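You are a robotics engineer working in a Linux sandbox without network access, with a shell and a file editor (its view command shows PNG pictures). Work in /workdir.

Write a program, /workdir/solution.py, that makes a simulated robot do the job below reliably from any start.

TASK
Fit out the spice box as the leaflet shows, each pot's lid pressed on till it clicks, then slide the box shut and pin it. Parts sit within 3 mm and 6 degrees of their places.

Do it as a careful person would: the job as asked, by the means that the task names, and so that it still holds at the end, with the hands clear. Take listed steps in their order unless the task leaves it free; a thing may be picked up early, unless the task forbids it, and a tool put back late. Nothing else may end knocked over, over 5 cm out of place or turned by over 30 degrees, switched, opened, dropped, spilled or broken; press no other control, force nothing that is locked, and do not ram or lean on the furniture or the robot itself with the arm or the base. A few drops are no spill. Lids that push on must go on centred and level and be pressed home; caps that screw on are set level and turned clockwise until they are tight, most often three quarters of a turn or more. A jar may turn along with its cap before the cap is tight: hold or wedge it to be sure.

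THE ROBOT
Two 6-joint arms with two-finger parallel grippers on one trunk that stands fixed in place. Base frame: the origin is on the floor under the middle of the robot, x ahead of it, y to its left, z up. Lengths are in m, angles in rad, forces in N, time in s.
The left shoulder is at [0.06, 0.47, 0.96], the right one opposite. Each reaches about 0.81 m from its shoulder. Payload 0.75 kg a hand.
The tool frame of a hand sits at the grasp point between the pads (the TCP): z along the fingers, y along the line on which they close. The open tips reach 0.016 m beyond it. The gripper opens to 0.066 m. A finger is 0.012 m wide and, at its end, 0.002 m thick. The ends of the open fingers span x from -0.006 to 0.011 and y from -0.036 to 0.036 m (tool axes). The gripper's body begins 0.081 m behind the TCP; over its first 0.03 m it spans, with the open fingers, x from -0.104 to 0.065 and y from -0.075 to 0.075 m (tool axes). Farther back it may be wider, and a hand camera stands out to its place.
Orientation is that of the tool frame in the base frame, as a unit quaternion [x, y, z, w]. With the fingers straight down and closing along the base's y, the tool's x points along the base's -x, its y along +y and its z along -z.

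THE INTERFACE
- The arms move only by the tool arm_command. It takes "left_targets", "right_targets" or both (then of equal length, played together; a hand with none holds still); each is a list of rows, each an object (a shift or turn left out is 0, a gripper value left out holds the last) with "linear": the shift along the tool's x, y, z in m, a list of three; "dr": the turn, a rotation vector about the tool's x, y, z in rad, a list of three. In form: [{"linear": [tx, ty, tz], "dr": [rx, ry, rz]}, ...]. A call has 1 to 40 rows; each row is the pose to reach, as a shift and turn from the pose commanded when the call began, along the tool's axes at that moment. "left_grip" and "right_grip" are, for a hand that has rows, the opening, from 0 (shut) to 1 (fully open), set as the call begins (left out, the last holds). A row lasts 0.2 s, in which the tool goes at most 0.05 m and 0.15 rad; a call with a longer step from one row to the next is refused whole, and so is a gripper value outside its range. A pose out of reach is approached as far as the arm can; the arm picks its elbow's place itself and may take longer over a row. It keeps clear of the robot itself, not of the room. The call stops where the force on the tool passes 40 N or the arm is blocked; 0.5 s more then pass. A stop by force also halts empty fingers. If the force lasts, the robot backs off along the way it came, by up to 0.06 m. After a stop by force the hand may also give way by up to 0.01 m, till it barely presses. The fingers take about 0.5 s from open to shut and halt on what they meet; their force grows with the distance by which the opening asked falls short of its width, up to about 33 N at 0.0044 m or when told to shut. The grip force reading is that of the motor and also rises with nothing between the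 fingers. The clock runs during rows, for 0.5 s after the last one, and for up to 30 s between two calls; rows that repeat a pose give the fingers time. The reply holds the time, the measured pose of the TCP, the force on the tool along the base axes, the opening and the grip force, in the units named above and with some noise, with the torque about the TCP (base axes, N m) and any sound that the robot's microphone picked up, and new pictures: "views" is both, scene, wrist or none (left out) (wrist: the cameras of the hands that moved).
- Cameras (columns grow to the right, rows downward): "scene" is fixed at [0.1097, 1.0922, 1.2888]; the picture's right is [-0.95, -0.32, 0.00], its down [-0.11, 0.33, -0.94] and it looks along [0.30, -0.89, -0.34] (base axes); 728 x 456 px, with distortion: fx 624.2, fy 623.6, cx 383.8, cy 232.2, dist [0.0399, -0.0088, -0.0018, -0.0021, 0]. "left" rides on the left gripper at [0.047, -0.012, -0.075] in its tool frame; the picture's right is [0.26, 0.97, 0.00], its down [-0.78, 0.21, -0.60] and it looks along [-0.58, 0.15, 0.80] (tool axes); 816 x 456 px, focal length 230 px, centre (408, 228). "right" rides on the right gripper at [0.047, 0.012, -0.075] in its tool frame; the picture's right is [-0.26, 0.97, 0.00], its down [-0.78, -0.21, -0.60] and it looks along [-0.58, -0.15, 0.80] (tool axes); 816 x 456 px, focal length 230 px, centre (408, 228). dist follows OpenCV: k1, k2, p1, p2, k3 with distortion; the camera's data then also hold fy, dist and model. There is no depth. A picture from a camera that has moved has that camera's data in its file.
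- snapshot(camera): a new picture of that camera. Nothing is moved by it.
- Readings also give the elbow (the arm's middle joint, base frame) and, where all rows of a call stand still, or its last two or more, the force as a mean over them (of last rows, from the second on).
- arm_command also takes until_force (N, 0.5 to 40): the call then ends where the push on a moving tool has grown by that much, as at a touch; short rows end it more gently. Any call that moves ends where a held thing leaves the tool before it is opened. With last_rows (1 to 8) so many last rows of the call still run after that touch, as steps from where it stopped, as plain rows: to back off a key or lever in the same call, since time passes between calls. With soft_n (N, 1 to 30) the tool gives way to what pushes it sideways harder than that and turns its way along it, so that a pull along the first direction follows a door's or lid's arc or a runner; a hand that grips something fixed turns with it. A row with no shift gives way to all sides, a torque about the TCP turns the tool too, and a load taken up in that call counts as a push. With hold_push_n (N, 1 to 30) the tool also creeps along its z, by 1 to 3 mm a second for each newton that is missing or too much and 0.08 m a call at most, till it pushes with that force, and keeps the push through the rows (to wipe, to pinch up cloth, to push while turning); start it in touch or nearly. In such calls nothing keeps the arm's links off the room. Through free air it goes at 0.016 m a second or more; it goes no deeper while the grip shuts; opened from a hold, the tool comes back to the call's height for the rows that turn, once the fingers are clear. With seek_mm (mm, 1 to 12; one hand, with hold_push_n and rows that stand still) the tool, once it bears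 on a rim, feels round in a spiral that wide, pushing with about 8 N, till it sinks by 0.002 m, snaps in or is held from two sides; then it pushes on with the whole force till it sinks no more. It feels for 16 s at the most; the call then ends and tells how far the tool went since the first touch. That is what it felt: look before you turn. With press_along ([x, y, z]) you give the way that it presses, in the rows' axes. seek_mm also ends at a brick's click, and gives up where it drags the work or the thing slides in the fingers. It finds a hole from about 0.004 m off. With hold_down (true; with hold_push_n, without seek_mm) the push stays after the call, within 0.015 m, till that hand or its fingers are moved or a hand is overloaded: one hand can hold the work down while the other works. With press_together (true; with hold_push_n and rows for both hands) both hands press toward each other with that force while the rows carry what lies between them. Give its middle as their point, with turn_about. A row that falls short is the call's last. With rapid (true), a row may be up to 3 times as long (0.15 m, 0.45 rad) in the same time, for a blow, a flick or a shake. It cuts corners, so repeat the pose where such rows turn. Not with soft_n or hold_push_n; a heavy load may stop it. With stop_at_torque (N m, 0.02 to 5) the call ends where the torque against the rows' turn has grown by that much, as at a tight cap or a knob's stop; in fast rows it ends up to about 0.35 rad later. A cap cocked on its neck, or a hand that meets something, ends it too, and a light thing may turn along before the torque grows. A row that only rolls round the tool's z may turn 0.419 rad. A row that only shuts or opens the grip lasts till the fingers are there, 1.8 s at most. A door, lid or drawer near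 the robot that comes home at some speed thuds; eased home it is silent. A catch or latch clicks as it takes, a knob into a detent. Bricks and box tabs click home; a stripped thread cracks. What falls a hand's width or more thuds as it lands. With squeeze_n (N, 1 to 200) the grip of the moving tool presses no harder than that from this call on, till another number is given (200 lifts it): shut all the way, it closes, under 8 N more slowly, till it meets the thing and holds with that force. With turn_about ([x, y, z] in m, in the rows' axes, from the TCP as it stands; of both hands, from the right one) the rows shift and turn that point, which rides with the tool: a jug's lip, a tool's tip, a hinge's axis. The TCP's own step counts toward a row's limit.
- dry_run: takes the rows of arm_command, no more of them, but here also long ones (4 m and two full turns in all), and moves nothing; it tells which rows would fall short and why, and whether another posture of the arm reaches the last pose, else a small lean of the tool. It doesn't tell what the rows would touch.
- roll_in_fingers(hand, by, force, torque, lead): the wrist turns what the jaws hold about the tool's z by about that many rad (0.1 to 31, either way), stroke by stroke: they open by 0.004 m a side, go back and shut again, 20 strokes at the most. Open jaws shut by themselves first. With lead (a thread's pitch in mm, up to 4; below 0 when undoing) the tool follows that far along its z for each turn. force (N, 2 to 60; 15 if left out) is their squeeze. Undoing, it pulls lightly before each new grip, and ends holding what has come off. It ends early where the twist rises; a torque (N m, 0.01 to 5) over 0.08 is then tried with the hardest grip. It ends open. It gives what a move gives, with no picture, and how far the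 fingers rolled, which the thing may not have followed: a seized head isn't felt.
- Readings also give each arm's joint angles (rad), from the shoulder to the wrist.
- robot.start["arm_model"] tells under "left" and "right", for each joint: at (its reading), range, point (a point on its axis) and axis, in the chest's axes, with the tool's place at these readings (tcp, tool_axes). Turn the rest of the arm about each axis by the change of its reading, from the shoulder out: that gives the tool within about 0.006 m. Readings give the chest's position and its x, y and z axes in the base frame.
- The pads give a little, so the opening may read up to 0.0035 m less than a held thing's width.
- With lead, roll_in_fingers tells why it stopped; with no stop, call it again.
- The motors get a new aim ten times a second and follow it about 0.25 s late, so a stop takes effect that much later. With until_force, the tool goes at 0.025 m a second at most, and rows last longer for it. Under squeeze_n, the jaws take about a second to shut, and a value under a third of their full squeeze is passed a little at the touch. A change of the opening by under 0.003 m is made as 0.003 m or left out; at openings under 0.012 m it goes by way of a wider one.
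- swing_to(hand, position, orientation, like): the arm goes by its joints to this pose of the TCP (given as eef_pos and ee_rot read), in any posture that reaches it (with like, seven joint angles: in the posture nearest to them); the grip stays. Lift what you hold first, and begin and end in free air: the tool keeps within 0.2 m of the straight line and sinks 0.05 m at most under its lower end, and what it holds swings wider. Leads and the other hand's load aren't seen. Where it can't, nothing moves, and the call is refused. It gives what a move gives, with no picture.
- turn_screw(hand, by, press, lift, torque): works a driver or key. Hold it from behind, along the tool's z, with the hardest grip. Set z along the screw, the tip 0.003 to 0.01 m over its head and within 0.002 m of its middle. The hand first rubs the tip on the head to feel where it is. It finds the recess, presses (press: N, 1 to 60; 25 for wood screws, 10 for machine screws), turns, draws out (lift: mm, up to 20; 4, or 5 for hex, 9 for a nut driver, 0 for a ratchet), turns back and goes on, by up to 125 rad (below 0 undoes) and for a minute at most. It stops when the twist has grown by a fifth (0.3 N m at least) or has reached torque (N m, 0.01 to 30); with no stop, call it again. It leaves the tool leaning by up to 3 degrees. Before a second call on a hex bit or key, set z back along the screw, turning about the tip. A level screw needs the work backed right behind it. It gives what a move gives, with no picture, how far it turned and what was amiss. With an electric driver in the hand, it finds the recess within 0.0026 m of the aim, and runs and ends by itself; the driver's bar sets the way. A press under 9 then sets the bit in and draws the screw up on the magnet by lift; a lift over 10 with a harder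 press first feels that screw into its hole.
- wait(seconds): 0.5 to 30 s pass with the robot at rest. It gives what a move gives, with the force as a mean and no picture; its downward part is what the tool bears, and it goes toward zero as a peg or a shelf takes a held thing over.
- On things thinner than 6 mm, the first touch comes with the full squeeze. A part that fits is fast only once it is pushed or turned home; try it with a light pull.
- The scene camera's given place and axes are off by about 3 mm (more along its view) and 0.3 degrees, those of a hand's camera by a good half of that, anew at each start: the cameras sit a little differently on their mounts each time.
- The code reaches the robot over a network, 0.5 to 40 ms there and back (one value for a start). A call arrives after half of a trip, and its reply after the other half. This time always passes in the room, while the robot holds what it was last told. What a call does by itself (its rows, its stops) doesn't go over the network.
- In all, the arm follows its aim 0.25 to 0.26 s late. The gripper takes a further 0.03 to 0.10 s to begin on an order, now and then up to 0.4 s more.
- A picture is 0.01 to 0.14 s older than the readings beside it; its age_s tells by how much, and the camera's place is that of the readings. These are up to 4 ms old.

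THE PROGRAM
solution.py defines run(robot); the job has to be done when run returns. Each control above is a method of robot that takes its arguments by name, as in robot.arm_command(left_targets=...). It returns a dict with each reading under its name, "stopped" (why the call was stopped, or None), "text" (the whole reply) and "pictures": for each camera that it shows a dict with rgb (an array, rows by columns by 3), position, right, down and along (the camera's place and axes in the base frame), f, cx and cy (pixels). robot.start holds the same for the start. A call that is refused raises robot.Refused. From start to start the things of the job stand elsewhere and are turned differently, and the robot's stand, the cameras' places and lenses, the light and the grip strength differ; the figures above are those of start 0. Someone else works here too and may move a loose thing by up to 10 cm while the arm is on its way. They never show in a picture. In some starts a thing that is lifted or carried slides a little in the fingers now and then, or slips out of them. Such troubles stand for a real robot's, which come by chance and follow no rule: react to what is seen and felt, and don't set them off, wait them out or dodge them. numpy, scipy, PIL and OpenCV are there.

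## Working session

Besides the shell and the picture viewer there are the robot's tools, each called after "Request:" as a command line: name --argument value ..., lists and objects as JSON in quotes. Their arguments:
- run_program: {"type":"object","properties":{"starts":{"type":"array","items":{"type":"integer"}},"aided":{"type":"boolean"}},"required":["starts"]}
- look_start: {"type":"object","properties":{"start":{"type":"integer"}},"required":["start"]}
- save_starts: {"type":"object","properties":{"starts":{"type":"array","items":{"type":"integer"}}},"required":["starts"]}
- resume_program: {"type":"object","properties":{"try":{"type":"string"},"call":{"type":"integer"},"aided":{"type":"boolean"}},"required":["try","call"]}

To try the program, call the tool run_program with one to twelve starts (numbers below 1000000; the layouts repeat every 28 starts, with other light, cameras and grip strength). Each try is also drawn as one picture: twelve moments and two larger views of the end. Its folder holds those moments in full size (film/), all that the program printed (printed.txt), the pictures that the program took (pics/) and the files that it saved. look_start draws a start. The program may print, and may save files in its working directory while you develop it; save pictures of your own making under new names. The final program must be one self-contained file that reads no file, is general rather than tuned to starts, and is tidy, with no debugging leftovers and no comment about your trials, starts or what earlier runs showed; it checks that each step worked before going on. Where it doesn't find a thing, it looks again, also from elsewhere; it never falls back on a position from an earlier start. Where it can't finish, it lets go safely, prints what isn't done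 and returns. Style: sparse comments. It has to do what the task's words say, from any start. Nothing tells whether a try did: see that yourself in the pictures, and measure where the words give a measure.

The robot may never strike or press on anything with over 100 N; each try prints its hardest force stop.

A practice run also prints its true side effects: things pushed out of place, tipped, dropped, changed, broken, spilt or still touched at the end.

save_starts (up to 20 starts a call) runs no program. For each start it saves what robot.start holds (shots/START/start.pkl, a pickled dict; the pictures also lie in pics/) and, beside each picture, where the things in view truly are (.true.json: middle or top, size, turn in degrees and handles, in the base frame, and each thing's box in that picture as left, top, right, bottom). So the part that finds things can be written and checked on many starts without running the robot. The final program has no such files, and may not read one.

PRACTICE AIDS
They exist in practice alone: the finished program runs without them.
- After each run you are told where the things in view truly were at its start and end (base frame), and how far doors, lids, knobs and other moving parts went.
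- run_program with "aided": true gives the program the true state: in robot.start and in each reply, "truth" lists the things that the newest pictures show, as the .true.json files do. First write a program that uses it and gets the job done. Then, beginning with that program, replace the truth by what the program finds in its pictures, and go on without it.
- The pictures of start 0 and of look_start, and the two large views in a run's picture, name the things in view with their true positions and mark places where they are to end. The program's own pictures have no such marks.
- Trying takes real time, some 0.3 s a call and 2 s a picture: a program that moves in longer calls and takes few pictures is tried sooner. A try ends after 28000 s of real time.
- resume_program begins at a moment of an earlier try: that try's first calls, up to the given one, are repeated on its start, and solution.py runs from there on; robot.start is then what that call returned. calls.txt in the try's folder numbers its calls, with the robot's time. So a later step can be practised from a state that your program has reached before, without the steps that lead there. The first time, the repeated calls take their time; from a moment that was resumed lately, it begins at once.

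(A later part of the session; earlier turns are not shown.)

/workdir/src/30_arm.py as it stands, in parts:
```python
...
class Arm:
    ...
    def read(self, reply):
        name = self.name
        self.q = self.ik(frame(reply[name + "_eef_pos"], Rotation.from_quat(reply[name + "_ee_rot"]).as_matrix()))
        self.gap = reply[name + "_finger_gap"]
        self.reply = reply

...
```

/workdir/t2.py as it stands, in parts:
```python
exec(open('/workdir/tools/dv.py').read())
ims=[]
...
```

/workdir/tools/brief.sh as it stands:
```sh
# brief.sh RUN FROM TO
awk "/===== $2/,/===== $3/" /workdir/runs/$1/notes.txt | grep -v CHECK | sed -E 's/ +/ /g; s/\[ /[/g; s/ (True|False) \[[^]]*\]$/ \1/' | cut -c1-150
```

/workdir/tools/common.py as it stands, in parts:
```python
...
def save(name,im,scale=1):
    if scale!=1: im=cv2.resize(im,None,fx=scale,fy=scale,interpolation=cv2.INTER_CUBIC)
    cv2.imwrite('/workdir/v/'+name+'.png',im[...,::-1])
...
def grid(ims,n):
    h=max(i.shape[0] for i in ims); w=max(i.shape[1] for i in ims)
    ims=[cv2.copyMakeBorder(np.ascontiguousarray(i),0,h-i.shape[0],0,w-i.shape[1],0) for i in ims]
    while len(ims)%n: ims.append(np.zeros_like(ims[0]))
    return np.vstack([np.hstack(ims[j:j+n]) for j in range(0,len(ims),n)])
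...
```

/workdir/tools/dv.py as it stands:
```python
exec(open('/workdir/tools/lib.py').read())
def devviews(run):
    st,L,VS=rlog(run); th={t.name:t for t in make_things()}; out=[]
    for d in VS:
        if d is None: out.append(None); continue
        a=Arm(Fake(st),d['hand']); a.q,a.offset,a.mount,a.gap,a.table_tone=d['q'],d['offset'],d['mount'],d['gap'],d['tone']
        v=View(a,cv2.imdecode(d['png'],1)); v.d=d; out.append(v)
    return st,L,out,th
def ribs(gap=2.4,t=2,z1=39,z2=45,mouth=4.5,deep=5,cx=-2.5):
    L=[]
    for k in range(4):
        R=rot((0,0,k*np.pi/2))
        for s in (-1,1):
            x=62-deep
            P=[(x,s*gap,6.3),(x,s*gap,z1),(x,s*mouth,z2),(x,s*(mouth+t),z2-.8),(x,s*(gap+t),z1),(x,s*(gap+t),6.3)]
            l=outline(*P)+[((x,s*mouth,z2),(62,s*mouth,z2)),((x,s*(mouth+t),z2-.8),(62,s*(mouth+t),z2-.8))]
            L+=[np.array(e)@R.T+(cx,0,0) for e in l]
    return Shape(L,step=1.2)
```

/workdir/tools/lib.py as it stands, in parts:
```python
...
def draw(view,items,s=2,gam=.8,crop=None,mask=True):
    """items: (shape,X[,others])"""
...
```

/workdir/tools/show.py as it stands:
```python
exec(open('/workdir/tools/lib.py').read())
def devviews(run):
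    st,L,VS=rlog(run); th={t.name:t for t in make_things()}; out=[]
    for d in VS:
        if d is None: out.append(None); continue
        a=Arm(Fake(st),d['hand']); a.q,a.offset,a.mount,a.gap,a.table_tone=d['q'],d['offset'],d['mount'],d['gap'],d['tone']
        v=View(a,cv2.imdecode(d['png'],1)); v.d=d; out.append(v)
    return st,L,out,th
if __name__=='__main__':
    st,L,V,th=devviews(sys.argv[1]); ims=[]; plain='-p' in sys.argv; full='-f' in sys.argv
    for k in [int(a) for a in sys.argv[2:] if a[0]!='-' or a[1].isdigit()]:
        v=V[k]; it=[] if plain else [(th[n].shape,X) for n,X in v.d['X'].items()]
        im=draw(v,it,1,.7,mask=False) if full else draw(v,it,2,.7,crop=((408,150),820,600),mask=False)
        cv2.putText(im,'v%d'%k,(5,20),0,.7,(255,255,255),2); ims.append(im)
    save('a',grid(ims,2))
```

Request:
run_program --starts '[130,131,132,133,134,135,136,137,138,139]'

```text
start 130: the program ran to its end; ended at 1212 s after 703 calls; force stops 0; side effects: none; picture: runs/022_start130/film.png
truly, at the start (base frame, m): spice box middle [0.46, -0.073, 0.774], turned -90.0 degrees; slotted divider middle [0.535, -0.3, 0.765], turned -90.0 degrees; slotted divider middle [0.575, -0.3, 0.765], turned -90.0 degrees; red spice pot middle [0.564, 0.369, 0.756], turned 39.0 degrees; yellow spice pot middle [0.682, 0.143, 0.756], turned -30.0 degrees; green spice pot middle [0.423, 0.145, 0.756], turned 114.0 degrees; blue spice pot middle [0.348, 0.153, 0.756], turned 86.0 degrees; sliding lid middle [0.426, -0.26, 0.749], turned 56.0 degrees; locking pin middle [0.461, -0.413, 0.747], turned 40.0 degrees; red pot lid middle [0.564, 0.096, 0.751], turned 75.0 degrees; yellow pot lid middle [0.586, -0.041, 0.751], turned 1.0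 degrees; green pot lid middle [0.535, 0.176, 0.751], turned -174.0 degrees; blue pot lid middle [0.353, 0.057, 0.751], turned -121.0 degrees; leaflet middle [0.745, -0.175, 0.873], turned -87.0 degrees
truly, at the end (base frame, m): spice box middle [0.405, -0.457, 0.774], turned 90.0 degrees; sliding lid middle [0.405, -0.455, 0.806], turned 90.0 degrees; locking pin middle [0.405, -0.391, 0.807], turned -163.0 degrees; green pot lid middle [0.437, -0.492, 0.783], turned 7.0 degrees; blue pot lid middle [0.437, -0.427, 0.783], turned -104.0 degrees
troubles: []

start 131: the program ran to its end; ended at 1185 s after 662 calls; force stops 0; side effects: none; picture: runs/022_start131/film.png
truly, at the start (base frame, m): spice box middle [0.422, 0.012, 0.774], turned -103.0 degrees; slotted divider middle [0.535, -0.25, 0.765], turned -90.0 degrees; slotted divider middle [0.575, -0.25, 0.765], turned -90.0 degrees; red spice pot middle [0.592, -0.062, 0.756], turned 104.0 degrees; yellow spice pot middle [0.595, 0.175, 0.756], turned -1.0 degrees; green spice pot middle [0.508, 0.208, 0.756], turned 113.0 degrees; blue spice pot middle [0.442, -0.15, 0.756], turned 94.0 degrees; sliding lid middle [0.412, -0.269, 0.749], turned -7.0 degrees; locking pin middle [0.759, -0.313, 0.747], turned -74.0 degrees; red pot lid middle [0.368, 0.405, 0.751], turned -101.0 degrees; yellow pot lid middle [0.424, 0.183, 0.751], turned -129.0 degrees; green pot lid middle [0.492, 0.328, 0.751], turned 44.0 degrees; blue pot lid middle [0.604, 0.267, 0.751], turned 105.0 degrees
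truly, at the end (base frame, m): spice box middle [0.388, -0.313, 0.774], turned 94.0 degrees; sliding lid middle [0.388, -0.31, 0.806], turned 94.0 degrees; locking pin middle [0.384, -0.246, 0.807], turned 18.0 degrees; blue pot lid middle [0.417, -0.281, 0.783], turned -40.0 degrees
troubles: []

start 132: the program ran to its end; ended at 1214 s after 679 calls; force stops 0; side effects: none; picture: runs/022_start132/film.png
truly, at the start (base frame, m): spice box middle [0.523, -0.041, 0.774], turned 37.0 degrees; slotted divider middle [0.535, -0.3, 0.765], turned -90.0 degrees; slotted divider middle [0.575, -0.3, 0.765], turned -90.0 degrees; red spice pot middle [0.345, 0.331, 0.756], turned 72.0 degrees; yellow spice pot middle [0.401, 0.116, 0.756], turned -99.0 degrees; green spice pot middle [0.528, 0.25, 0.756], turned 3.0 degrees; blue spice pot middle [0.369, 0.232, 0.756], turned 101.0 degrees; sliding lid middle [0.416, -0.322, 0.749], turned 53.0 degrees; locking pin middle [0.517, -0.462, 0.747], turned 79.0 degrees; yellow pot lid middle [0.471, 0.169, 0.751], turned 2.0 degrees; green pot lid middle [0.52, 0.368, 0.751], turned -6.0 degrees; blue pot lid middle [0.448, 0.27, 0.751], turned 176.0 degrees; leaflet middle [0.759, -0.15, 0.873], turned -87.0 degrees
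truly, at the end (base frame, m): spice box middle [0.381, -0.114, 0.774], turned -89.0 degrees; slotted divider middle [0.381, -0.112, 0.765], turned -180.0 degrees; sliding lid middle [0.381, -0.117, 0.806], turned -90.0 degrees; locking pin middle [0.381, -0.18, 0.807], turned 42.0 degrees; red pot lid middle [0.414, -0.081, 0.783], turned 131.0 degrees; yellow pot lid middle [0.415, -0.143, 0.783], turned -72.0 degrees; blue pot lid middle [0.35, -0.145, 0.783], turned 27.0 degrees
troubles: []

start 133: the program ran to its end; ended at 846 s after 338 calls; force stops 0; side effects: none; picture: runs/022_start133/film.png
truly, at the start (base frame, m): spice box middle [0.494, -0.131, 0.774], turned -134.0 degrees; slotted divider middle [0.535, -0.35, 0.765], turned -90.0 degrees; slotted divider middle [0.575, -0.35, 0.765], turned -90.0 degrees; red spice pot middle [0.625, 0.135, 0.756], turned 178.0 degrees; yellow spice pot middle [0.362, 0.087, 0.756], turned 139.0 degrees; green spice pot middle [0.344, -0.105, 0.756], turned 159.0 degrees; blue spice pot middle [0.58, 0.234, 0.756], turned 26.0 degrees; sliding lid middle [0.409, -0.458, 0.749], turned 53.0 degrees; locking pin middle [0.672, -0.525, 0.747], turned -151.0 degrees; red pot lid middle [0.336, 0.254, 0.751], turned -157.0 degrees; yellow pot lid middle [0.543, 0.042, 0.751], turned -162.0 degrees; green pot lid middle [0.481, 0.122, 0.751], turned 3.0 degrees; blue pot lid middle [0.427, 0.254, 0.751], turned -2.0 degrees
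truly, at the end (base frame, m): spice box middle [0.401, -0.251, 0.774], turned 105.0 degrees; slotted divider middle [0.402, -0.253, 0.765], turned -75.0 degrees; slotted divider middle [0.575, -0.364, 0.772], turned -90.0 degrees; red spice pot middle [0.625, 0.135, 0.756], turned 178.0 degrees; yellow spice pot middle [0.362, 0.087, 0.756], turned 139.0 degrees; green spice pot middle [0.344, -0.105, 0.756], turned 159.0 degrees; blue spice pot middle [0.58, 0.234, 0.756], turned 26.0 degrees; sliding lid middle [0.409, -0.458, 0.749], turned 53.0 degrees; locking pin middle [0.672, -0.525, 0.747], turned -151.0 degrees; red pot lid middle [0.336, 0.254, 0.751], turned -157.0 degrees; yellow pot lid middle [0.543, 0.042, 0.751], turned -162.0 degrees; green pot lid middle [0.481, 0.122, 0.751], turned 3.0 degrees; blue pot lid middle [0.427, 0.254, 0.751], turned -2.0 degrees
GAVE UP fit the upper divider the upper divider is nowhere to be seen
troubles: ['the right arm was stopped: stopped in row 5 (right hand): the held thing left the tool; the commanded pose is now the measured one', 'the upper divider is nowhere to be seen', 'the upper divider is nowhere to be seen', 'the upper divider is nowhere to be seen', 'the upper divider is nowhere to be seen', 'the upper divider is nowhere to be seen', 'the upper divider is nowhere to be seen', 'the upper divider is nowhere to be seen']

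start 134: the program ran to its end; ended at 1195 s after 711 calls; force stops 0; side effects: none; picture: runs/022_start134/film.png
truly, at the start (base frame, m): spice box middle [0.429, -0.158, 0.774], turned -13.0 degrees; slotted divider middle [0.535, -0.35, 0.765], turned -90.0 degrees; slotted divider middle [0.575, -0.35, 0.765], turned -90.0 degrees; red spice pot middle [0.488, 0.151, 0.756], turned 3.0 degrees; yellow spice pot middle [0.376, 0.264, 0.756], turned 7.0 degrees; green spice pot middle [0.38, 0.184, 0.756], turned 18.0 degrees; blue spice pot middle [0.385, -0.011, 0.756], turned 78.0 degrees; sliding lid middle [0.407, -0.351, 0.749], turned -91.0 degrees; locking pin middle [0.489, -0.514, 0.747], turned 79.0 degrees; red pot lid middle [0.577, 0.136, 0.751], turned 32.0 degrees; yellow pot lid middle [0.568, -0.194, 0.751], turned 55.0 degrees; green pot lid middle [0.619, -0.109, 0.751], turned -179.0 degrees; blue pot lid middle [0.516, 0.293, 0.751], turned 65.0 degrees
truly, at the end (base frame, m): spice box middle [0.398, -0.178, 0.774], turned -107.0 degrees; sliding lid middle [0.398, -0.181, 0.806], turned -107.0 degrees; locking pin middle [0.38, -0.242, 0.807], turned 87.0 degrees; blue pot lid middle [0.359, -0.197, 0.783], turned -95.0 degrees
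troubles: []

start 135: the program ran to its end; ended at 1618 s after 781 calls; force stops 0; side effects: none; picture: runs/022_start135/film.png
truly, at the start (base frame, m): spice box middle [0.414, -0.106, 0.774], turned 169.0 degrees; slotted divider middle [0.535, -0.35, 0.765], turned -90.0 degrees; slotted divider middle [0.575, -0.35, 0.765], turned -90.0 degrees; red spice pot middle [0.578, -0.072, 0.756], turned -40.0 degrees; yellow spice pot middle [0.418, 0.241, 0.756], turned 154.0 degrees; green spice pot middle [0.423, 0.072, 0.756], turned 34.0 degrees; blue spice pot middle [0.317, 0.058, 0.756], turned -169.0 degrees; sliding lid middle [0.408, -0.442, 0.749], turned -111.0 degrees; locking pin middle [0.521, -0.502, 0.747], turned 75.0 degrees; red pot lid middle [0.684, 0.174, 0.751], turned 170.0 degrees; yellow pot lid middle [0.449, -0.293, 0.751], turned 4.0 degrees; green pot lid middle [0.543, 0.086, 0.751], turned 156.0 degrees; blue pot lid middle [0.53, 0.172, 0.751], turned 98.0 degrees; leaflet middle [0.742, -0.2, 0.873], turned -87.0 degrees
truly, at the end (base frame, m): spice box middle [0.41, -0.161, 0.774], turned 119.0 degrees; slotted divider middle [0.411, -0.163, 0.765], turned -151.0 degrees; sliding lid middle [0.39, -0.16, 0.818], turned 158.0 degrees; locking pin middle [0.521, -0.502, 0.747], turned 75.0 degrees; yellow pot lid middle [0.368, -0.15, 0.783], turned 24.0 degrees; blue pot lid middle [0.423, -0.12, 0.783], turned 26.0 degrees
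GAVE UP slide the box shut the sliding lid is nowhere to be seen
troubles: ['the right arm was stopped: stopped in row 26 (right hand): the held thing left the tool; the commanded pose is now the measured one', 'the sliding lid is nowhere to be seen', 'the sliding lid is nowhere to be seen', 'the sliding lid is nowhere to be seen', 'the sliding lid is nowhere to be seen', 'the sliding lid is nowhere to be seen', 'the sliding lid is nowhere to be seen', 'the sliding lid is nowhere to be seen']

start 136: the program ran to its end; ended at 1229 s after 684 calls; force stops 0; side effects: none; picture: runs/022_start136/film.png
truly, at the start (base frame, m): spice box middle [0.464, 0.006, 0.774], turned -2.0 degrees; slotted divider middle [0.535, -0.2, 0.765], turned -90.0 degrees; slotted divider middle [0.575, -0.2, 0.765], turned -90.0 degrees; red spice pot middle [0.335, -0.019, 0.756], turned 61.0 degrees; yellow spice pot middle [0.548, 0.452, 0.756], turned -15.0 degrees; green spice pot middle [0.421, 0.348, 0.756], turned -180.0 degrees; blue spice pot middle [0.592, 0.086, 0.756], turned -15.0 degrees; sliding lid middle [0.413, -0.333, 0.749], turned -20.0 degrees; locking pin middle [0.445, -0.139, 0.747], turned -114.0 degrees; red pot lid middle [0.353, 0.2, 0.751], turned -20.0 degrees; yellow pot lid middle [0.458, 0.161, 0.751], turned -138.0 degrees; green pot lid middle [0.66, 0.336, 0.751], turned -173.0 degrees; blue pot lid middle [0.474, 0.275, 0.751], turned 4.0 degrees; leaflet middle [0.755, -0.086, 0.873], turned -95.0 degrees
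truly, at the end (base frame, m): spice box middle [0.381, -0.3, 0.774], turned 92.0 degrees; sliding lid middle [0.38, -0.296, 0.806], turned 92.0 degrees; locking pin middle [0.378, -0.233, 0.807], turned 65.0 degrees; blue pot lid middle [0.412, -0.269, 0.783], turned -25.0 degrees
troubles: []

start 137: the program ran to its end; ended at 1192 s after 671 calls; force stops 0; side effects: none; picture: runs/022_start137/film.png
truly, at the start (base frame, m): spice box middle [0.517, -0.145, 0.774], turned -128.0 degrees; slotted divider middle [0.535, -0.35, 0.765], turned -90.0 degrees; slotted divider middle [0.575, -0.35, 0.765], turned -90.0 degrees; red spice pot middle [0.368, 0.043, 0.756], turned 97.0 degrees; yellow spice pot middle [0.363, 0.162, 0.756], turned 44.0 degrees; green spice pot middle [0.405, 0.277, 0.756], turned -117.0 degrees; blue spice pot middle [0.35, -0.071, 0.756], turned 6.0 degrees; sliding lid middle [0.432, -0.343, 0.749], turned -85.0 degrees; locking pin middle [0.497, -0.55, 0.747], turned 25.0 degrees; red pot lid middle [0.445, 0.014, 0.751], turned 67.0 degrees; yellow pot lid middle [0.574, 0.111, 0.751], turned -175.0 degrees; green pot lid middle [0.585, 0.301, 0.751], turned 90.0 degrees; blue pot lid middle [0.663, 0.195, 0.751], turned 133.0 degrees
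truly, at the end (base frame, m): spice box middle [0.586, -0.054, 0.774], turned -142.0 degrees; sliding lid middle [0.559, -0.075, 0.806], turned -141.0 degrees; locking pin middle [0.497, -0.55, 0.747], turned 25.0 degrees; red pot lid middle [0.633, -0.06, 0.783], turned -6.0 degrees; yellow pot lid middle [0.581, -0.099, 0.783], turned -169.0 degrees; blue pot lid middle [0.542, -0.047, 0.783], turned 21.0 degrees
GAVE UP slide the box shut the sliding lid is out of reach
troubles: ['the upper divider does not go down', 'the green pot lid is not in its place', 'the right arm was stopped: stopped in row 4 (right hand): the held thing left the tool; the commanded pose is now the measured one', 'the sliding lid is not in its place', 'the sliding lid is not in its place', 'the sliding lid is not in its place', 'the sliding lid is not in its place', 'the sliding lid is out of reach', 'the sliding lid is out of reach', 'the sliding lid is out of reach']

start 138: the program ran to its end; ended at 1098 s after 646 calls; force stops 0; side effects: none; picture: runs/022_start138/film.png
truly, at the start (base frame, m): spice box middle [0.566, -0.133, 0.774], turned 114.0 degrees; slotted divider middle [0.585, -0.35, 0.765], turned -90.0 degrees; slotted divider middle [0.625, -0.35, 0.765], turned -90.0 degrees; red spice pot middle [0.524, 0.055, 0.756], turned 102.0 degrees; yellow spice pot middle [0.549, 0.21, 0.756], turned 172.0 degrees; green spice pot middle [0.419, -0.214, 0.756], turned 142.0 degrees; blue spice pot middle [0.401, -0.131, 0.756], turned 0.0 degrees; sliding lid middle [0.442, -0.425, 0.749], turned 79.0 degrees; locking pin middle [0.729, -0.418, 0.747], turned -46.0 degrees; red pot lid middle [0.42, 0.11, 0.751], turned 100.0 degrees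; yellow pot lid middle [0.455, 0.222, 0.751], turned 105.0 degrees; green pot lid middle [0.615, 0.073, 0.751], turned 49.0 degrees; blue pot lid middle [0.599, 0.291, 0.751], turned -160.0 degrees
truly, at the end (base frame, m): spice box middle [0.447, -0.395, 0.774], turned 91.0 degrees; locking pin middle [0.446, -0.328, 0.807], turned 61.0 degrees; blue pot lid middle [0.478, -0.365, 0.783], turned 142.0 degrees
troubles: []

start 139: the program ran to its end; ended at 568 s after 295 calls; force stops 0; side effects: none; picture: runs/022_start139/film.png
truly, at the start (base frame, m): spice box middle [0.439, -0.044, 0.774], turned -169.0 degrees; slotted divider middle [0.585, -0.3, 0.765], turned -90.0 degrees; slotted divider middle [0.625, -0.3, 0.765], turned -90.0 degrees; red spice pot middle [0.657, -0.144, 0.756], turned 101.0 degrees; yellow spice pot middle [0.49, 0.165, 0.756], turned 123.0 degrees; green spice pot middle [0.628, -0.063, 0.756], turned 152.0 degrees; blue spice pot middle [0.401, 0.086, 0.756], turned 19.0 degrees; sliding lid middle [0.461, -0.382, 0.749], turned 3.0 degrees; locking pin middle [0.51, -0.177, 0.747], turned -5.0 degrees; red pot lid middle [0.436, 0.372, 0.751], turned 180.0 degrees; yellow pot lid middle [0.579, 0.055, 0.751], turned 160.0 degrees; green pot lid middle [0.717, 0.222, 0.751], turned 20.0 degrees; blue pot lid middle [0.647, 0.344, 0.751], turned -132.0 degrees
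truly, at the end (base frame, m): spice box middle [0.424, -0.347, 0.774], turned 89.0 degrees; slotted divider middle [0.424, -0.35, 0.765], turned -91.0 degrees; slotted divider middle [0.424, -0.35, 0.765], turned 179.0 degrees; red spice pot middle [0.388, -0.382, 0.762], turned -50.0 degrees; yellow spice pot middle [0.389, -0.316, 0.762], turned -119.0 degrees; green spice pot middle [0.661, -0.024, 0.756], turned 138.0 degrees; blue spice pot middle [0.401, 0.086, 0.756], turned 19.0 degrees; sliding lid middle [0.602, -0.49, 0.749], turned 179.0 degrees; locking pin middle [0.51, -0.177, 0.747], turned -5.0 degrees; red pot lid middle [0.436, 0.372, 0.751], turned 180.0 degrees; yellow pot lid middle [0.579, 0.055, 0.751], turned 160.0 degrees; green pot lid middle [0.717, 0.222, 0.751], turned 20.0 degrees
GAVE UP set in the green pot the green pot could not be taken
troubles: ['the green pot could not be taken', 'the green pot could not be taken', 'the green pot could not be taken', 'the green pot could not be taken', 'the green pot could not be taken', 'the green pot could not be taken', 'the green pot could not be taken', 'the green pot could not be taken']
```

```bash
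cd /workdir; for r in 133 135 137; do echo == $r; grep -B9 -A4 ">> stopped" runs/022_start$r/notes.txt | sed -E 's/ +/ /g; s/\[ /[/g' | cut -c1-230; done; bash tools/brief.sh 022_start139 "set in the green" "xx" | head -20
```

```text
== 133
[107 v41] confirm lower divider True [-0.5 -0.1 0.2]
[107 v41] ===== fit the upper divider
[107 v41] CHECK 02
[108 v41] fetch upper divider (np.float64(0.72), 0.48)
[110 v42] take upper divider True [0. -0.1 0. 0. 0. -0.1]
[115 v43] take upper divider True [0.1 -0.3 0. 0. 0. 0.5]
[120 v43] err [0.4 0. -0.5 0.6 1.4 -0.9]
[121 v43] gap 2.9 [0.7 0.3 -1. -2.1 -1.4 -0.8]
[123 v44] feel upper divider q 0.70 0.71 seen 0.32 gap 2.9 [-1.4 0.3 0.5 4. -0.4 -13.5]
[124 v44] >> stopped in row 5 (right hand): the held thing left the tool; the commanded pose is now the measured one ['stopped in row 5 (right hand): the held thing left the tool; the commanded pose is now the measured one']
[124 v44] TROUBLE the right arm was stopped: stopped in row 5 (right hand): the held thing left the tool; the commanded pose is now the measured one
[156 v58] TROUBLE the upper divider is nowhere to be seen
[179 v69] track yellow pot lid q 0.72 seen 0.38 like 0.92 [0.1 5.3 0.9 1. -1. -0.1]
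[182 v70] track green pot lid q 0.75 seen 0.81 like 0.96 [-0.1 2.9 3.8 12.8 -8.2 -0.2]
== 135
[548 v154] confirm blue pot lid True [-0.4 0.4 0.1]
[548 v154] ===== slide the box shut
[548 v154] CHECK 11
[549 v154] fetch sliding lid (np.float64(1.16), 0.0)
[551 v155] take sliding lid True [-0.1 -0. 0. 0. 0. -0.2]
[557 v156] take sliding lid True [-0.1 -0.1 0. 0. 0. -0.3]
[562 v156] err [-2.2 -0.7 -0.8 -1.8 14.2 1.7]
[563 v156] gap 13.5 [-1.4 -1.1 -1.1 -0.5 10. 1.8]
[565 v157] feel sliding lid q 0.82 0.82 seen 0.58 gap 13.5 [-1.5 -0.1 1.6 -0.1 -4.9 -2.4]
[566 v157] >> stopped in row 26 (right hand): the held thing left the tool; the commanded pose is now the measured one ['stopped in row 26 (right hand): the held thing left the tool; the commanded pose is now the measured one']
[566 v157] TROUBLE the right arm was stopped: stopped in row 26 (right hand): the held thing left the tool; the commanded pose is now the measured one
[599 v171] TROUBLE the sliding lid is nowhere to be seen
[629 v185] TROUBLE the sliding lid is nowhere to be seen
[659 v199] TROUBLE the sliding lid is nowhere to be seen
== 137
[555 v163] err [0.4 -0.4 0.8 -3.2 -0.5 -0.1]
[556 v163] gap 13.6 [-0.4 -0.4 0.6 -5.6 5.4 -2.1]
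[558 v164] feel sliding lid q 0.78 0.79 seen 0.44 gap 13.6 [-0.1 -0.1 -0.3 -5.6 -1. 0.3]
[561 v165] feel sliding lid q 0.80 0.80 seen 0.44 gap 13.6 [-0.1 -0.1 0.3 -10.3 4.8 1.5]
[566 v165] fetch sliding lid (np.float64(0.08), 0.0)
[569 v166] take sliding lid True [-0.2 0.3 0. 0. 0. -3.7]
[573 v167] take sliding lid True [-0. 0.4 0. 0. 0. -4.2]
[577 v167] err [-0.3 -0. -0.3 4.1 -2.2 -11. ]
[578 v167] gap 13.6 [-1. -0.2 -0.6 2.3 -0. -9. ]
[579 v167] >> stopped in row 4 (right hand): the held thing left the tool; the commanded pose is now the measured one ['stopped in row 4 (right hand): the held thing left the tool; the commanded pose is now the measured one']
[579 v167] TROUBLE the right arm was stopped: stopped in row 4 (right hand): the held thing left the tool; the commanded pose is now the measured one
[583 v168] fetch sliding lid (np.float64(0.08), 0.0)
[585 v169] take sliding lid True [-0.3 0.8 0. 0. 0. -0.2]
[588 v170] take sliding lid True [-0.3 1. 0. 0. 0. -0.4]
[265 v79] ===== set in the green pot
[266 v79] fetch green pot None
[266 v79] relocate green pot present 14.24 ('right', np.float64(1.84), 0.75, array([436. , -156. , -523.6]), 'total 0.25')
[268 v80] track green pot q 0.14 seen 1.00 like 0.05 False
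[268 v80] take green pot True
[269 v80] fetch green pot None
[271 v81] TROUBLE the green pot could not be taken
[272 v81] fetch green pot None
[274 v82] TROUBLE the green pot could not be taken
[275 v82] fetch green pot None
[277 v83] TROUBLE the green pot could not be taken
[278 v83] fetch green pot None
[280 v84] TROUBLE the green pot could not be taken
[281 v84] fetch green pot None
[283 v85] TROUBLE the green pot could not be taken
[284 v85] fetch green pot None
[286 v86] TROUBLE the green pot could not be taken
[287 v86] fetch green pot None
[289 v87] track yellow pot lid q 0.93 seen 0.29 like 0.00 [3.2 5.4 -0. -1.7 1.3 -0.2]
[289 v87] TROUBLE the green pot could not be taken
```

```bash
cd /workdir; export OMP_NUM_THREADS=1 OPENBLAS_NUM_THREADS=1; python3 tools/show.py 022_start139 80 81 -f; cp v/a.png v/b.png; python3 - <<'E'
import cv2,glob
fs=sorted(glob.glob('/workdir/runs/022_start135/film/*')); print(fs[-4:])
E
bash tools/brief.sh 022_start137 "slide the box" "xx" | grep -v "track " | sed -n '16,75p'
```

```text
['/workdir/runs/022_start135/film/08_931s.png', '/workdir/runs/022_start135/film/09_1159s.png', '/workdir/runs/022_start135/film/10_1361s.png', '/workdir/runs/022_start135/film/11_1618s.png']
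[579 v167] TROUBLE the right arm was stopped: stopped in row 4 (right hand): the held thing left the tool; the commanded pose is now the measured one
[583 v168] fetch sliding lid (np.float64(0.08), 0.0)
[585 v169] take sliding lid True
[588 v170] take sliding lid True
[591 v170] err [0. -0.5 0.7 -0.7 0.2 2.9]
[592 v170] gap 13.6 [-0.6 -1.2 0.3 -4.6 2.7 0.8]
[594 v171] feel sliding lid q 0.79 0.78 seen 0.57 gap 13.6 [0.2 -0. -1.1 7.4 -3.1 -1.5]
[597 v172] feel sliding lid q 0.79 0.79 seen 0.57 gap 13.6 [0.2 -0. -1.2 8.8 -3.9 -1.1]
[600 v173] feel sliding lid q 0.78 0.78 seen 0.57 gap 13.6 [0.2 -0. -1.1 7.7 -4.2 -1. ]
[600 v173] rel [146.5 0.8 2.7 2.3 -4.3 -1.4] True
[603 v174] feel sliding lid q 0.78 0.78 seen 0.57 gap 13.6 [0.2 -0. -1.1 7.6 -2.6 -0.5]
[603 v174] rel [141.3 0.1 2.5 0.3 -0.2 4.7] True
[605 v175] feel sliding lid q 0.78 0.78 seen 0.57 gap 13.6 [0.2 -0. -1.1 8.4 -3.1 -0.7]
[605 v175] rel [134.8 0.1 0.9 -2.3 -0.7 -1.3] True
[607 v176] feel sliding lid q 0.75 0.75 seen 0.56 gap 13.6 [0.2 -0. -1.1 13.9 -5.1 -0.9]
[607 v176] rel [120.1 0.4 0.7 -0.8 2. -2.6] False
[609 v177] feel sliding lid q 0.75 0.75 seen 0.53 gap 13.6 [-0. -0. -1. 21.9 -1.6 -0.1]
[609 v177] rel [89.5 0.4 0.3 2.1 9.9 -2.7] False
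[611 v178] feel sliding lid q 0.78 0.78 seen 0.50 gap 13.6 [0.2 0.1 -1.4 21.2 -8.7 -2.7]
[611 v178] rel [60.2 0.2 0.9 -8.3 0.6 -6.7] True
[617 v179] shove [1.1 2. 1.1 3.2 -5.3 1.6]
[618 v179] shove [0.8 1.8 1.3 6.7 -7.2 3.6]
[621 v180] locate sliding lid q 0.83 seen 0.69 like 0.50 [22.9 0.1 0.1 2. 13.2 12.5]
[621 v180] confirm sliding lid True
[623 v181] locate sliding lid q 0.81 seen 0.53 like 0.50 [23.4 0.5 1.2 9.8 10.9 13.9]
[623 v181] confirm sliding lid True
[625 v182] locate sliding lid q 0.79 seen 0.51 like 0.00 [23.4 0.5 1.2 10.2 11.9 14.2]
[625 v182] confirm sliding lid True
[627 v183] locate sliding lid q 0.73 seen 0.75 like 0.50 [19.9 0.2 0.9 2.2 21. 1.8]
[627 v183] confirm sliding lid True
[627 v183] TROUBLE the sliding lid is not in its place
[631 v184] shove [1.7 1.2 0.5 3.4 -4.4 -8.3]
[632 v184] shove [1.6 0.5 0.8 2.3 -6.5 -4.7]
[635 v185] locate sliding lid q 0.83 seen 0.68 like 0.50 [22.4 0.3 0.3 -7.2 18.6 12.4]
[635 v185] confirm sliding lid True
[637 v186] locate sliding lid q 0.83 seen 0.53 like 0.50 [22.9 0.7 1. 6.8 12.5 14.6]
[637 v186] confirm sliding lid True
[639 v187] locate sliding lid q 0.79 seen 0.58 like 0.50 [22.8 0.6 1.1 6.9 11.5 11.6]
[639 v187] confirm sliding lid True
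[641 v188] locate sliding lid q 0.83 seen 0.52 like 0.50 [32.1 0.3 0.6 6.5 17.1 11.3]
[641 v188] confirm sliding lid True
[641 v188] TROUBLE the sliding lid is not in its place
[645 v189] shove [1.1 1.3 1. 5.6 -5.5 0.7]
[646 v189] shove [0.2 1.4 1.1 5.3 -5.7 1.5]
[649 v190] locate sliding lid q 0.81 seen 0.68 like 0.50 [22.6 0.2 0.4 -3.1 16.2 12.1]
[649 v190] confirm sliding lid True
[651 v191] locate sliding lid q 0.77 seen 0.70 like 0.50 [28.5 0.7 -0.3 2.9 7.4 14.7]
[651 v191] confirm sliding lid True
[653 v192] locate sliding lid q 0.81 seen 0.78 like 0.50 [28.9 0.1 -0.8 -1.4 11.3 14. ]
[653 v192] confirm sliding lid True
[655 v193] locate sliding lid q 0.80 seen 0.45 like 0.00 [30.5 -0. 0.1 3.9 13.5 7. ]
[655 v193] confirm sliding lid True
[655 v193] TROUBLE the sliding lid is not in its place
[659 v194] shove [1.4 -0.1 0.9 1.8 -3.6 2.3]
[660 v194] shove [1.9 0.2 0.2 2.5 -6.4 0.6]
[663 v195] locate sliding lid q 0.78 seen 0.70 like 0.50 [22.4 0. 0.3 -0.1 11.8 13.1]
[663 v195] confirm sliding lid True
[665 v196] locate sliding lid q 0.77 seen 0.70 like 0.50 [27.6 0.4 -0.8 1.6 11.2 16.5]
[665 v196] confirm sliding lid True
[667 v197] locate sliding lid q 0.78 seen 0.73 like 0.50 [28.8 0.2 -0.3 0.5 12.7 16.9]
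```

View /workdir/v/b.png

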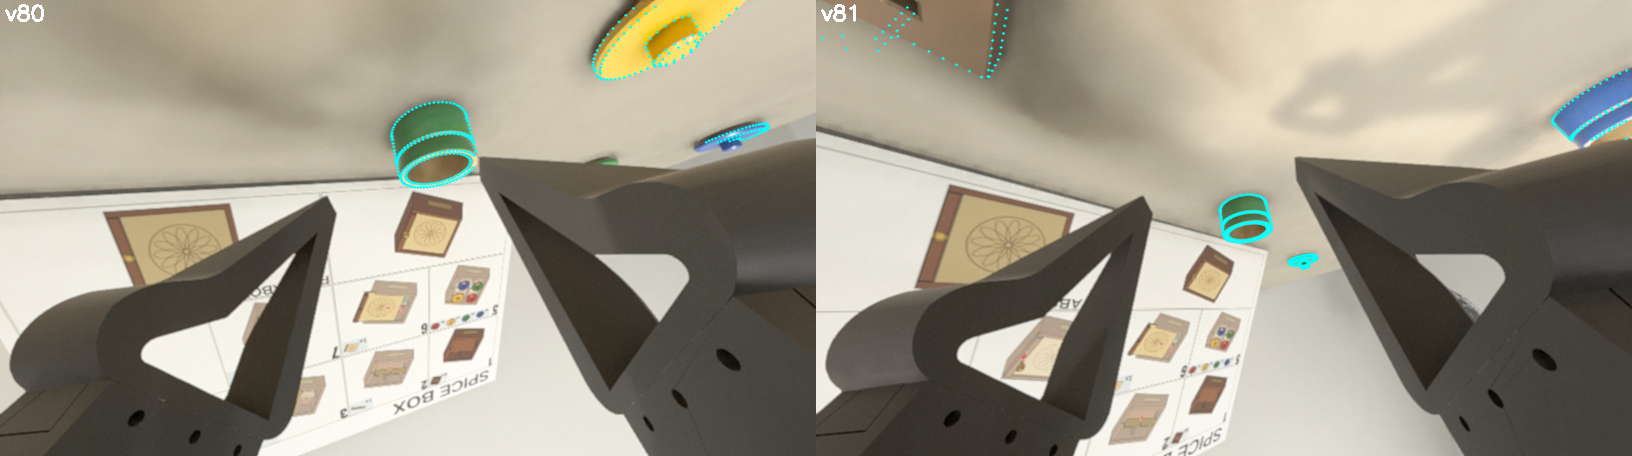

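```bash
cd /workdir; export OMP_NUM_THREADS=1 OPENBLAS_NUM_THREADS=1; bash tools/brief.sh 022_start137 "press on the green" "press on the blue" | grep -v "track \|take\|err\|fetch" | tail -32; bash tools/brief.sh 022_start137 "fit the upper" "set in the red" | grep -B12 TROUBLE | grep -v "track "; python3 tools/show.py 022_start137 178 180 -p
```

```text
[442 v133] feel green pot lid q 0.55 0.55 seen 0.61 gap 12.3 [1.4 -0.2 1.8 -4.2 5.3 0.5]
[444 v134] feel green pot lid q 0.78 0.79 seen 0.61 gap 12.3 [1.6 -0. 1. 0. 15.9 -0. ]
[446 v135] feel green pot lid q 0.64 0.65 seen 0.61 gap 12.3 [1.8 0. 0.1 -3.5 1.3 0.6]
[446 v135] rel [0.8 0.3 30.7 -0.7 -12.8 -4.1] True
[448 v136] feel green pot lid q 0.74 0.73 seen 0.64 gap 12.3 [2.5 0.1 3.6 1.1 -15.4 -0.1]
[448 v136] rel [-0.4 0.7 7.5 -4.5 -16.7 -1.9] True
[453 v137] feel green pot lid q 0.51 0.51 seen 0.66 gap 12.3 [4.4 0.2 1.8 -4.5 9.3 0.9]
[453 v137] rel [2.4 -0.6 4.9 0.8 -13.8 -0.8] True
[457 v138] feel green pot lid q 0.52 0.59 seen 0.68 gap 12.3 [5.9 0.1 2.3 2.8 -35.6 -0.3]
[457 v138] rel [-2.5 -0.2 5.6 -6.7 -19.4 0.7] True
[459 v139] feel green pot lid q 0.55 0.54 seen 0.66 gap 12.3 [4.9 0. 0.5 -3.1 -22. 0.5]
[459 v139] rel [0.5 0.6 5.2 -4. -5.6 3.9] True
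[460 v139] push 8 [0.1 -1.1 -4.3 -1.2 2.4 -4.3]
[461 v139] push 14 [0.6 -0.7 -2.7 -1.9 4.3 -2.2]
[462 v139] push 20 [2. 0.3 2.2 3.5 -4.3 -2.3]
[463 v139] push 26 [2.7 1.2 2.6 8.1 -11.3 -1.7]
[465 v140] feel green pot lid q 0.43 0.47 seen 0.66 gap 12.3 [4.2 -0.4 1.4 0.8 -32.4 -1.3]
[465 v140] rel [-0.4 0.7 0.1 -0.8 3.9 1.2] True
[471 v141] feel green pot lid q 0.59 0.53 seen 0.62 gap 12.3 [4.1 0.2 -1.8 3.9 -28.5 0. ]
[471 v141] rel [0.7 0.5 3.5 2.1 9.8 -2.1] True
[474 v142] locate green pot lid q 0.60 seen 0.94 like 0.50 [3.6 0.1 0.1 1.5 0.7 0. ]
[474 v142] confirm green pot lid True
[476 v143] locate green pot lid q 0.52 seen 0.93 like 0.50 [-3.4 0.3 -0.1 -1.4 1.8 0. ]
[476 v143] confirm green pot lid True
[478 v144] locate green pot lid q 0.40 seen 0.80 like 0.50 [-4.3 -2.1 -0. -0.1 1.3 -0. ]
[478 v144] confirm green pot lid False
[480 v145] locate green pot lid q 0.50 seen 0.89 like 0.50 [-3.9 0.8 -0. -1.1 3.7 0. ]
[480 v145] confirm green pot lid True
[480 v145] TROUBLE the green pot lid is not in its place
[481 v146] locate green pot lid q 0.54 seen 0.88 like 0.50 [-0.2 -0.1 0. -1. 3.9 0. ]
[481 v146] confirm green pot lid True
[481 v146] ===== press on the blue lid
[121 v45] feel upper divider q 0.80 0.81 seen 0.39 gap 2.8 [-0. -0.1 -0.6 -0.9 -0.6 3.9]
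[123 v46] feel upper divider q 0.74 0.75 seen 0.37 gap 2.8 [0.6 0.2 -0.6 -17.5 -0.9 -17.7]
[125 v47] feel upper divider q 0.73 0.71 seen 0.37 gap 2.8 [0.7 0.2 -0.6 -19.6 -0.7 -17.5]
[125 v47] rel [-0.5 0.8 68.5 1.7 2.4 -1. ] True
[130 v48] feel upper divider q 0.74 0.75 seen 0.37 gap 2.8 [0.7 0.2 -0.6 -18.9 0.7 -17.1]
[130 v48] rel [0. 0.1 43.8 -0.5 -0.2 3.1] True
[132 v49] feel upper divider q 0.74 0.75 seen 0.29 gap 2.8 [2. 0.2 -0.6 -20. 1.1 -26. ]
[132 v49] rel [-0.4 0.7 44.9 0.5 -3.8 198.4] True
[134 v50] feel upper divider q 0.74 0.75 seen 0.36 gap 3.2 [1. 0.1 -0.6 2. 1.3 -37.6]
[134 v50] rel [0.2 1.9 41.4 -8.6 -5.2 152.7] True
[134 v50] TROUBLE the upper divider does not go down
```

View /workdir/v/a.png

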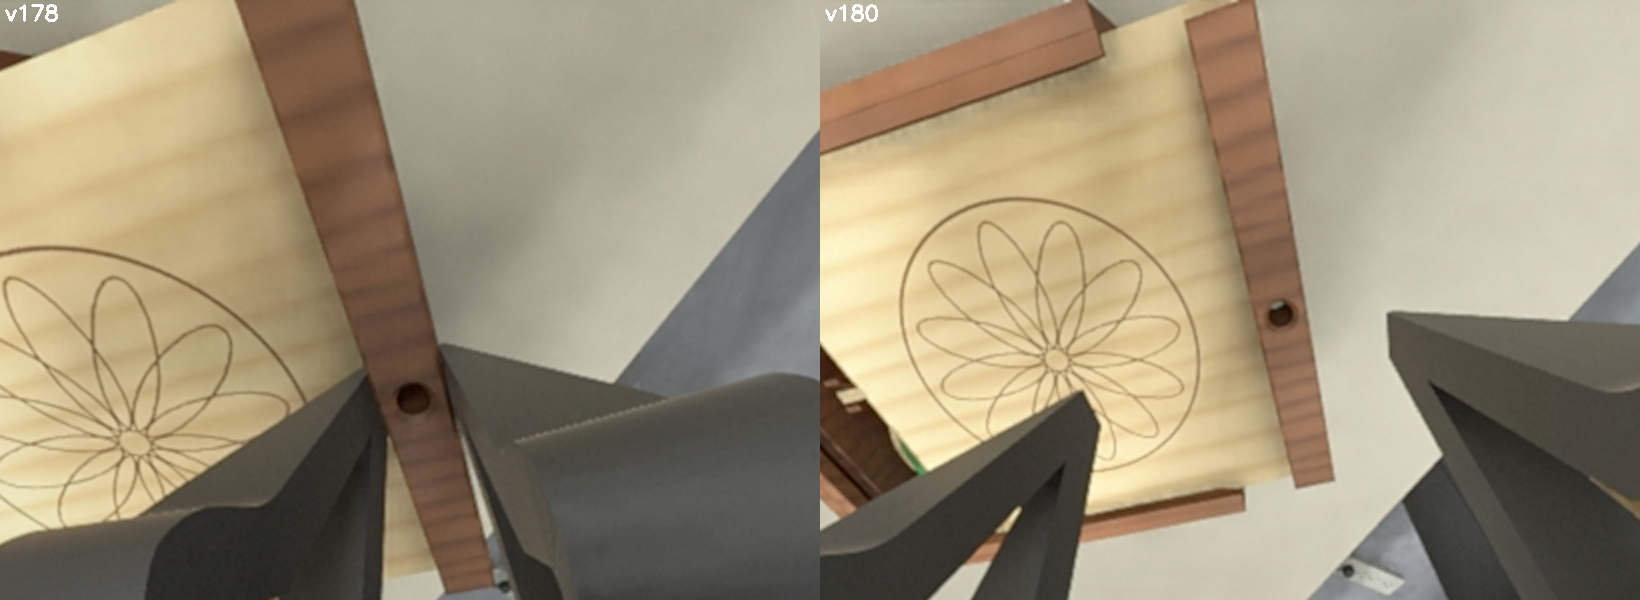

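```bash
cd /workdir; cat > tools/lids.py <<'E'
import re,sys,glob
for f in sorted(sum((glob.glob('/workdir/runs/%s*/notes.txt'%a) for a in sys.argv[1:]),[])):
    out=[]
    for sec in open(f).read().split('===== ')[1:]:
        if not sec.startswith('press on'): continue
        s=''
        for l in sec.split('\n'):
            n=re.findall(r'-?\d+\.\d*',l.split('] ',1)[-1].split('[',1)[-1])
            if '] push' in l: s+=' %s:%.0f'%(l.split()[3],-float(n[2]))
            elif '>>' in l: s+=' *' if 'click' in l or 'snap' in l else ' ?'
            elif 'TROUBLE' in l: s+=' T'
            elif 'stuck' in l: s+=' S'
            elif '] rel' in l and float(n[2])<6: s+=' (%.0f)'%float(n[2])
        out.append(s)
    if out: print(f.split('/')[-2][-3:],' |'.join(out))
E
python3 tools/lids.py 019 020 022; grep -h ">>" runs/022*/notes.txt | sed -E 's/^[^>]*>> //' | sort | uniq -c
```

```text
112  (-1047) (2) 8:1 * 14:-1 (0) (0) | (-1047) (3) * 8:-1 (0) (-0) (-0) | (-1047) (4) 8:-0 * 14:-1 (0) (-0) | (-524) (2) 8:1 * 14:-0 (0) (0) (0)
113  (-1047) (1) * 8:-0 (0) (1) | (-1047) (2) * 8:-0 (0) (0) | (-524) (1) 8:-1 * 14:-3 (-2) (1) T T T T T T T T T T T T
114  (-1047) (1) * 8:0 (-0) (-0) | (-1047) (-1047) (2) * 8:-0 (0) (0) (-0) | (-1047) (4) 8:1 * 14:-2 (-1) (2) (2) | (-1047) (2) 8:0 * 14:-1 (-0) (-0)
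115  (-1047) (3) * 8:-0 (1) (1) | (-524) (4) 8:2 * 14:0 (2) (2) | (-1047) (3) 8:0 * 14:-0 (1) (0) | (-1047) (4) 8:2 * 14:1 (1) (1) (1)
116  (-1047) (2) 8:1 * 14:-0 (-4) (-0) (1) (0) T | (-1047) (3) * 8:-0 (0) (0) | (-1047) (3) * 8:0 (0) (1) (0) | (-1047) (0) (5) * 8:-2 (-1) (1)
117  (-1047) (2) * 8:0 (1) | (-1571) (2) 8:1 * 14:0 (1) (2) | (3) 8:1 * 14:0 (1) (1) (1) | (-1047) (2) 8:1 * 14:-0 (1) (1)
118  (-1047) (1) * 8:-0 (-0) (0) | (-1047) (1) 8:-1 * 14:-3 (-0) (-0) | (-524) (5) * 8:2 (4) (4) | (-1047) (5) * 8:1 (4) (4) (4)
120  (-1047) (4) * 8:0 (0) (-7) | (-2094) (3) * 8:1 (1) (1) | (2) * 8:-0 (1) (1) (1) | (-1047) (1) (5) * 8:0 (-1) (-1) (-1) (-3)
122  (-1047) (3) 8:0 * 14:-4 (0) | (-524) (2) * 8:0 (1) (1) | (-1047) (3) * 8:-0 (0) (0) | (-524) (3) * 8:0 (-0) (-0) (2) (2)
123  (-1047) (2) * 8:-0 (0) | (-1571) (2) * 8:0 (1) (1) (1) | (-1571) (1) * 8:-0 (0) (-3) (-0) (1) T | (-1047) (3) * 8:0 (1) (-1) (1)
124  (2) 8:-1 * 14:-2 (-0) (-0) | (-1047) (1) * 8:-0 (-0) (2) | (-1047) (3) * 8:1 (2) (2) | (-1047) (2) 8:-0 * 14:-1 (-1) (-0) (-0) (-1)
125  (-524) (2) * 8:-0 (-0) (-0) (0) (0) | (5) * 8:-0 (0) (-0) | (-1047) (1) * 8:-0 (0) (0) | (-1047) (-5) 8:-5 14:-6 * 20:-7 (-5) (-5)
128  (2) (2) * 8:-1 (0) (0) | (-1047) (3) * 8:-0 (0) (0) | (2) * 8:-1 (0) (0) (0) | (-1047) (2) * 8:0 (0) (0) (0)
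130  (-1047) (1) * 8:-1 (-0) (-0) (-0) | (2) * 8:-0 (-0) (-0) | (-1047) (2) * 8:-1 (-0) (-0) | (1) * 8:-1 (-0) (-0)
131  (-1047) (2) * 8:-0 (0) (0) | (-1047) (1) * 8:0 (0) (0) | (-1047) (3) 8:-0 * 14:-2 (-0) (0) | (-1047) (1) 8:-1 * 14:-3 (0) (-0)
132  (-1047) (1) 8:1 * 14:-0 (1) (1) | (-1047) (4) * 8:-0 (1) (1) (1) (1) | (-1047) (3) * 8:-0 (0) (0) | (-1047) (3) * 8:0 (0) (0)
134  (-524) (2) * 8:0 (0) (6) (1) (1) | (3) * 8:-0 (0) (0) | (-2094) (1) * 8:0 (1) (1) | (-1047) (2) * 8:0 (0) (0) (0)
135  (0) (2) * 8:-0 (1) (0) (0) | (3) (3) * 8:2 (2) (1) | (-1047) (2) 8:1 * 14:0 (0) (1) | (-1047) (3) * 8:1 (0) (0) (0)
136  (-1047) (2) * 8:0 (1) (1) | (-1047) (2) * 8:0 (1) (2) (2) | (-1047) (1) * 8:0 (1) (1) (0) | (-1047) (1) * 8:-0 (-0) (0)
137  (2) 8:1 * 14:-1 (3) (4) | (-1047) (4) * 8:-1 (-0) (0) (0) | (-1047) (5) (6) (5) 8:4 14:3 20:-2 26:-3 (0) (4) T | (-1047) (2) * 8:-0 (0) (1)
138  (-524) (1) * 8:-0 (-0) (0) | (-1047) (1) * 8:-1 (0) (0) | (-1047) (1) * 8:-0 (-0) (-0) | (-1047) (2) * 8:-0 (-0) (-0)
     31 None ['heard: snap']
      1 stopped in row 26 (right hand): the held thing left the tool; the commanded pose is now the measured one ['stopped in row 26 (right hand): the held thing left the tool; the commanded pose is now the measured one']
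      1 stopped in row 4 (right hand): the held thing left the tool; the commanded pose is now the measured one ['stopped in row 4 (right hand): the held thing left the tool; the commanded pose is now the measured one']
      1 stopped in row 5 (right hand): the held thing left the tool; the commanded pose is now the measured one ['stopped in row 5 (right hand): the held thing left the tool; the commanded pose is now the measured one']
```

```bash
cd /workdir; export OMP_NUM_THREADS=1 OPENBLAS_NUM_THREADS=1; cat > /tmp/a.py <<'E'
exec(open('/workdir/tools/dv.py').read())
np.set_printoptions(suppress=True,linewidth=170,precision=1)
st,L,V,th=devviews('022_start137')
ims=[]
for k,n,o in ((134,'green pot lid',1),(135,'green pot lid',0),(136,'green pot lid',1),(136,'green pot lid',0),(137,'green pot lid',1),(140,'green pot lid',0)):
    v=V[k]; D=v.d['X'][n]
    im=draw(v,[(th[n].shape,D),(th['green pot'].shape,v.d['X']['green pot'])] if o else [],3.3,.7,crop=((395,165),540,480),mask=False)
    cv2.putText(im,'v%d'%k,(5,20),0,.7,(255,255,255),2); ims.append(im)
save('a',grid(ims,3))
E
python3 /tmp/a.py
```

```text
(no output)
```

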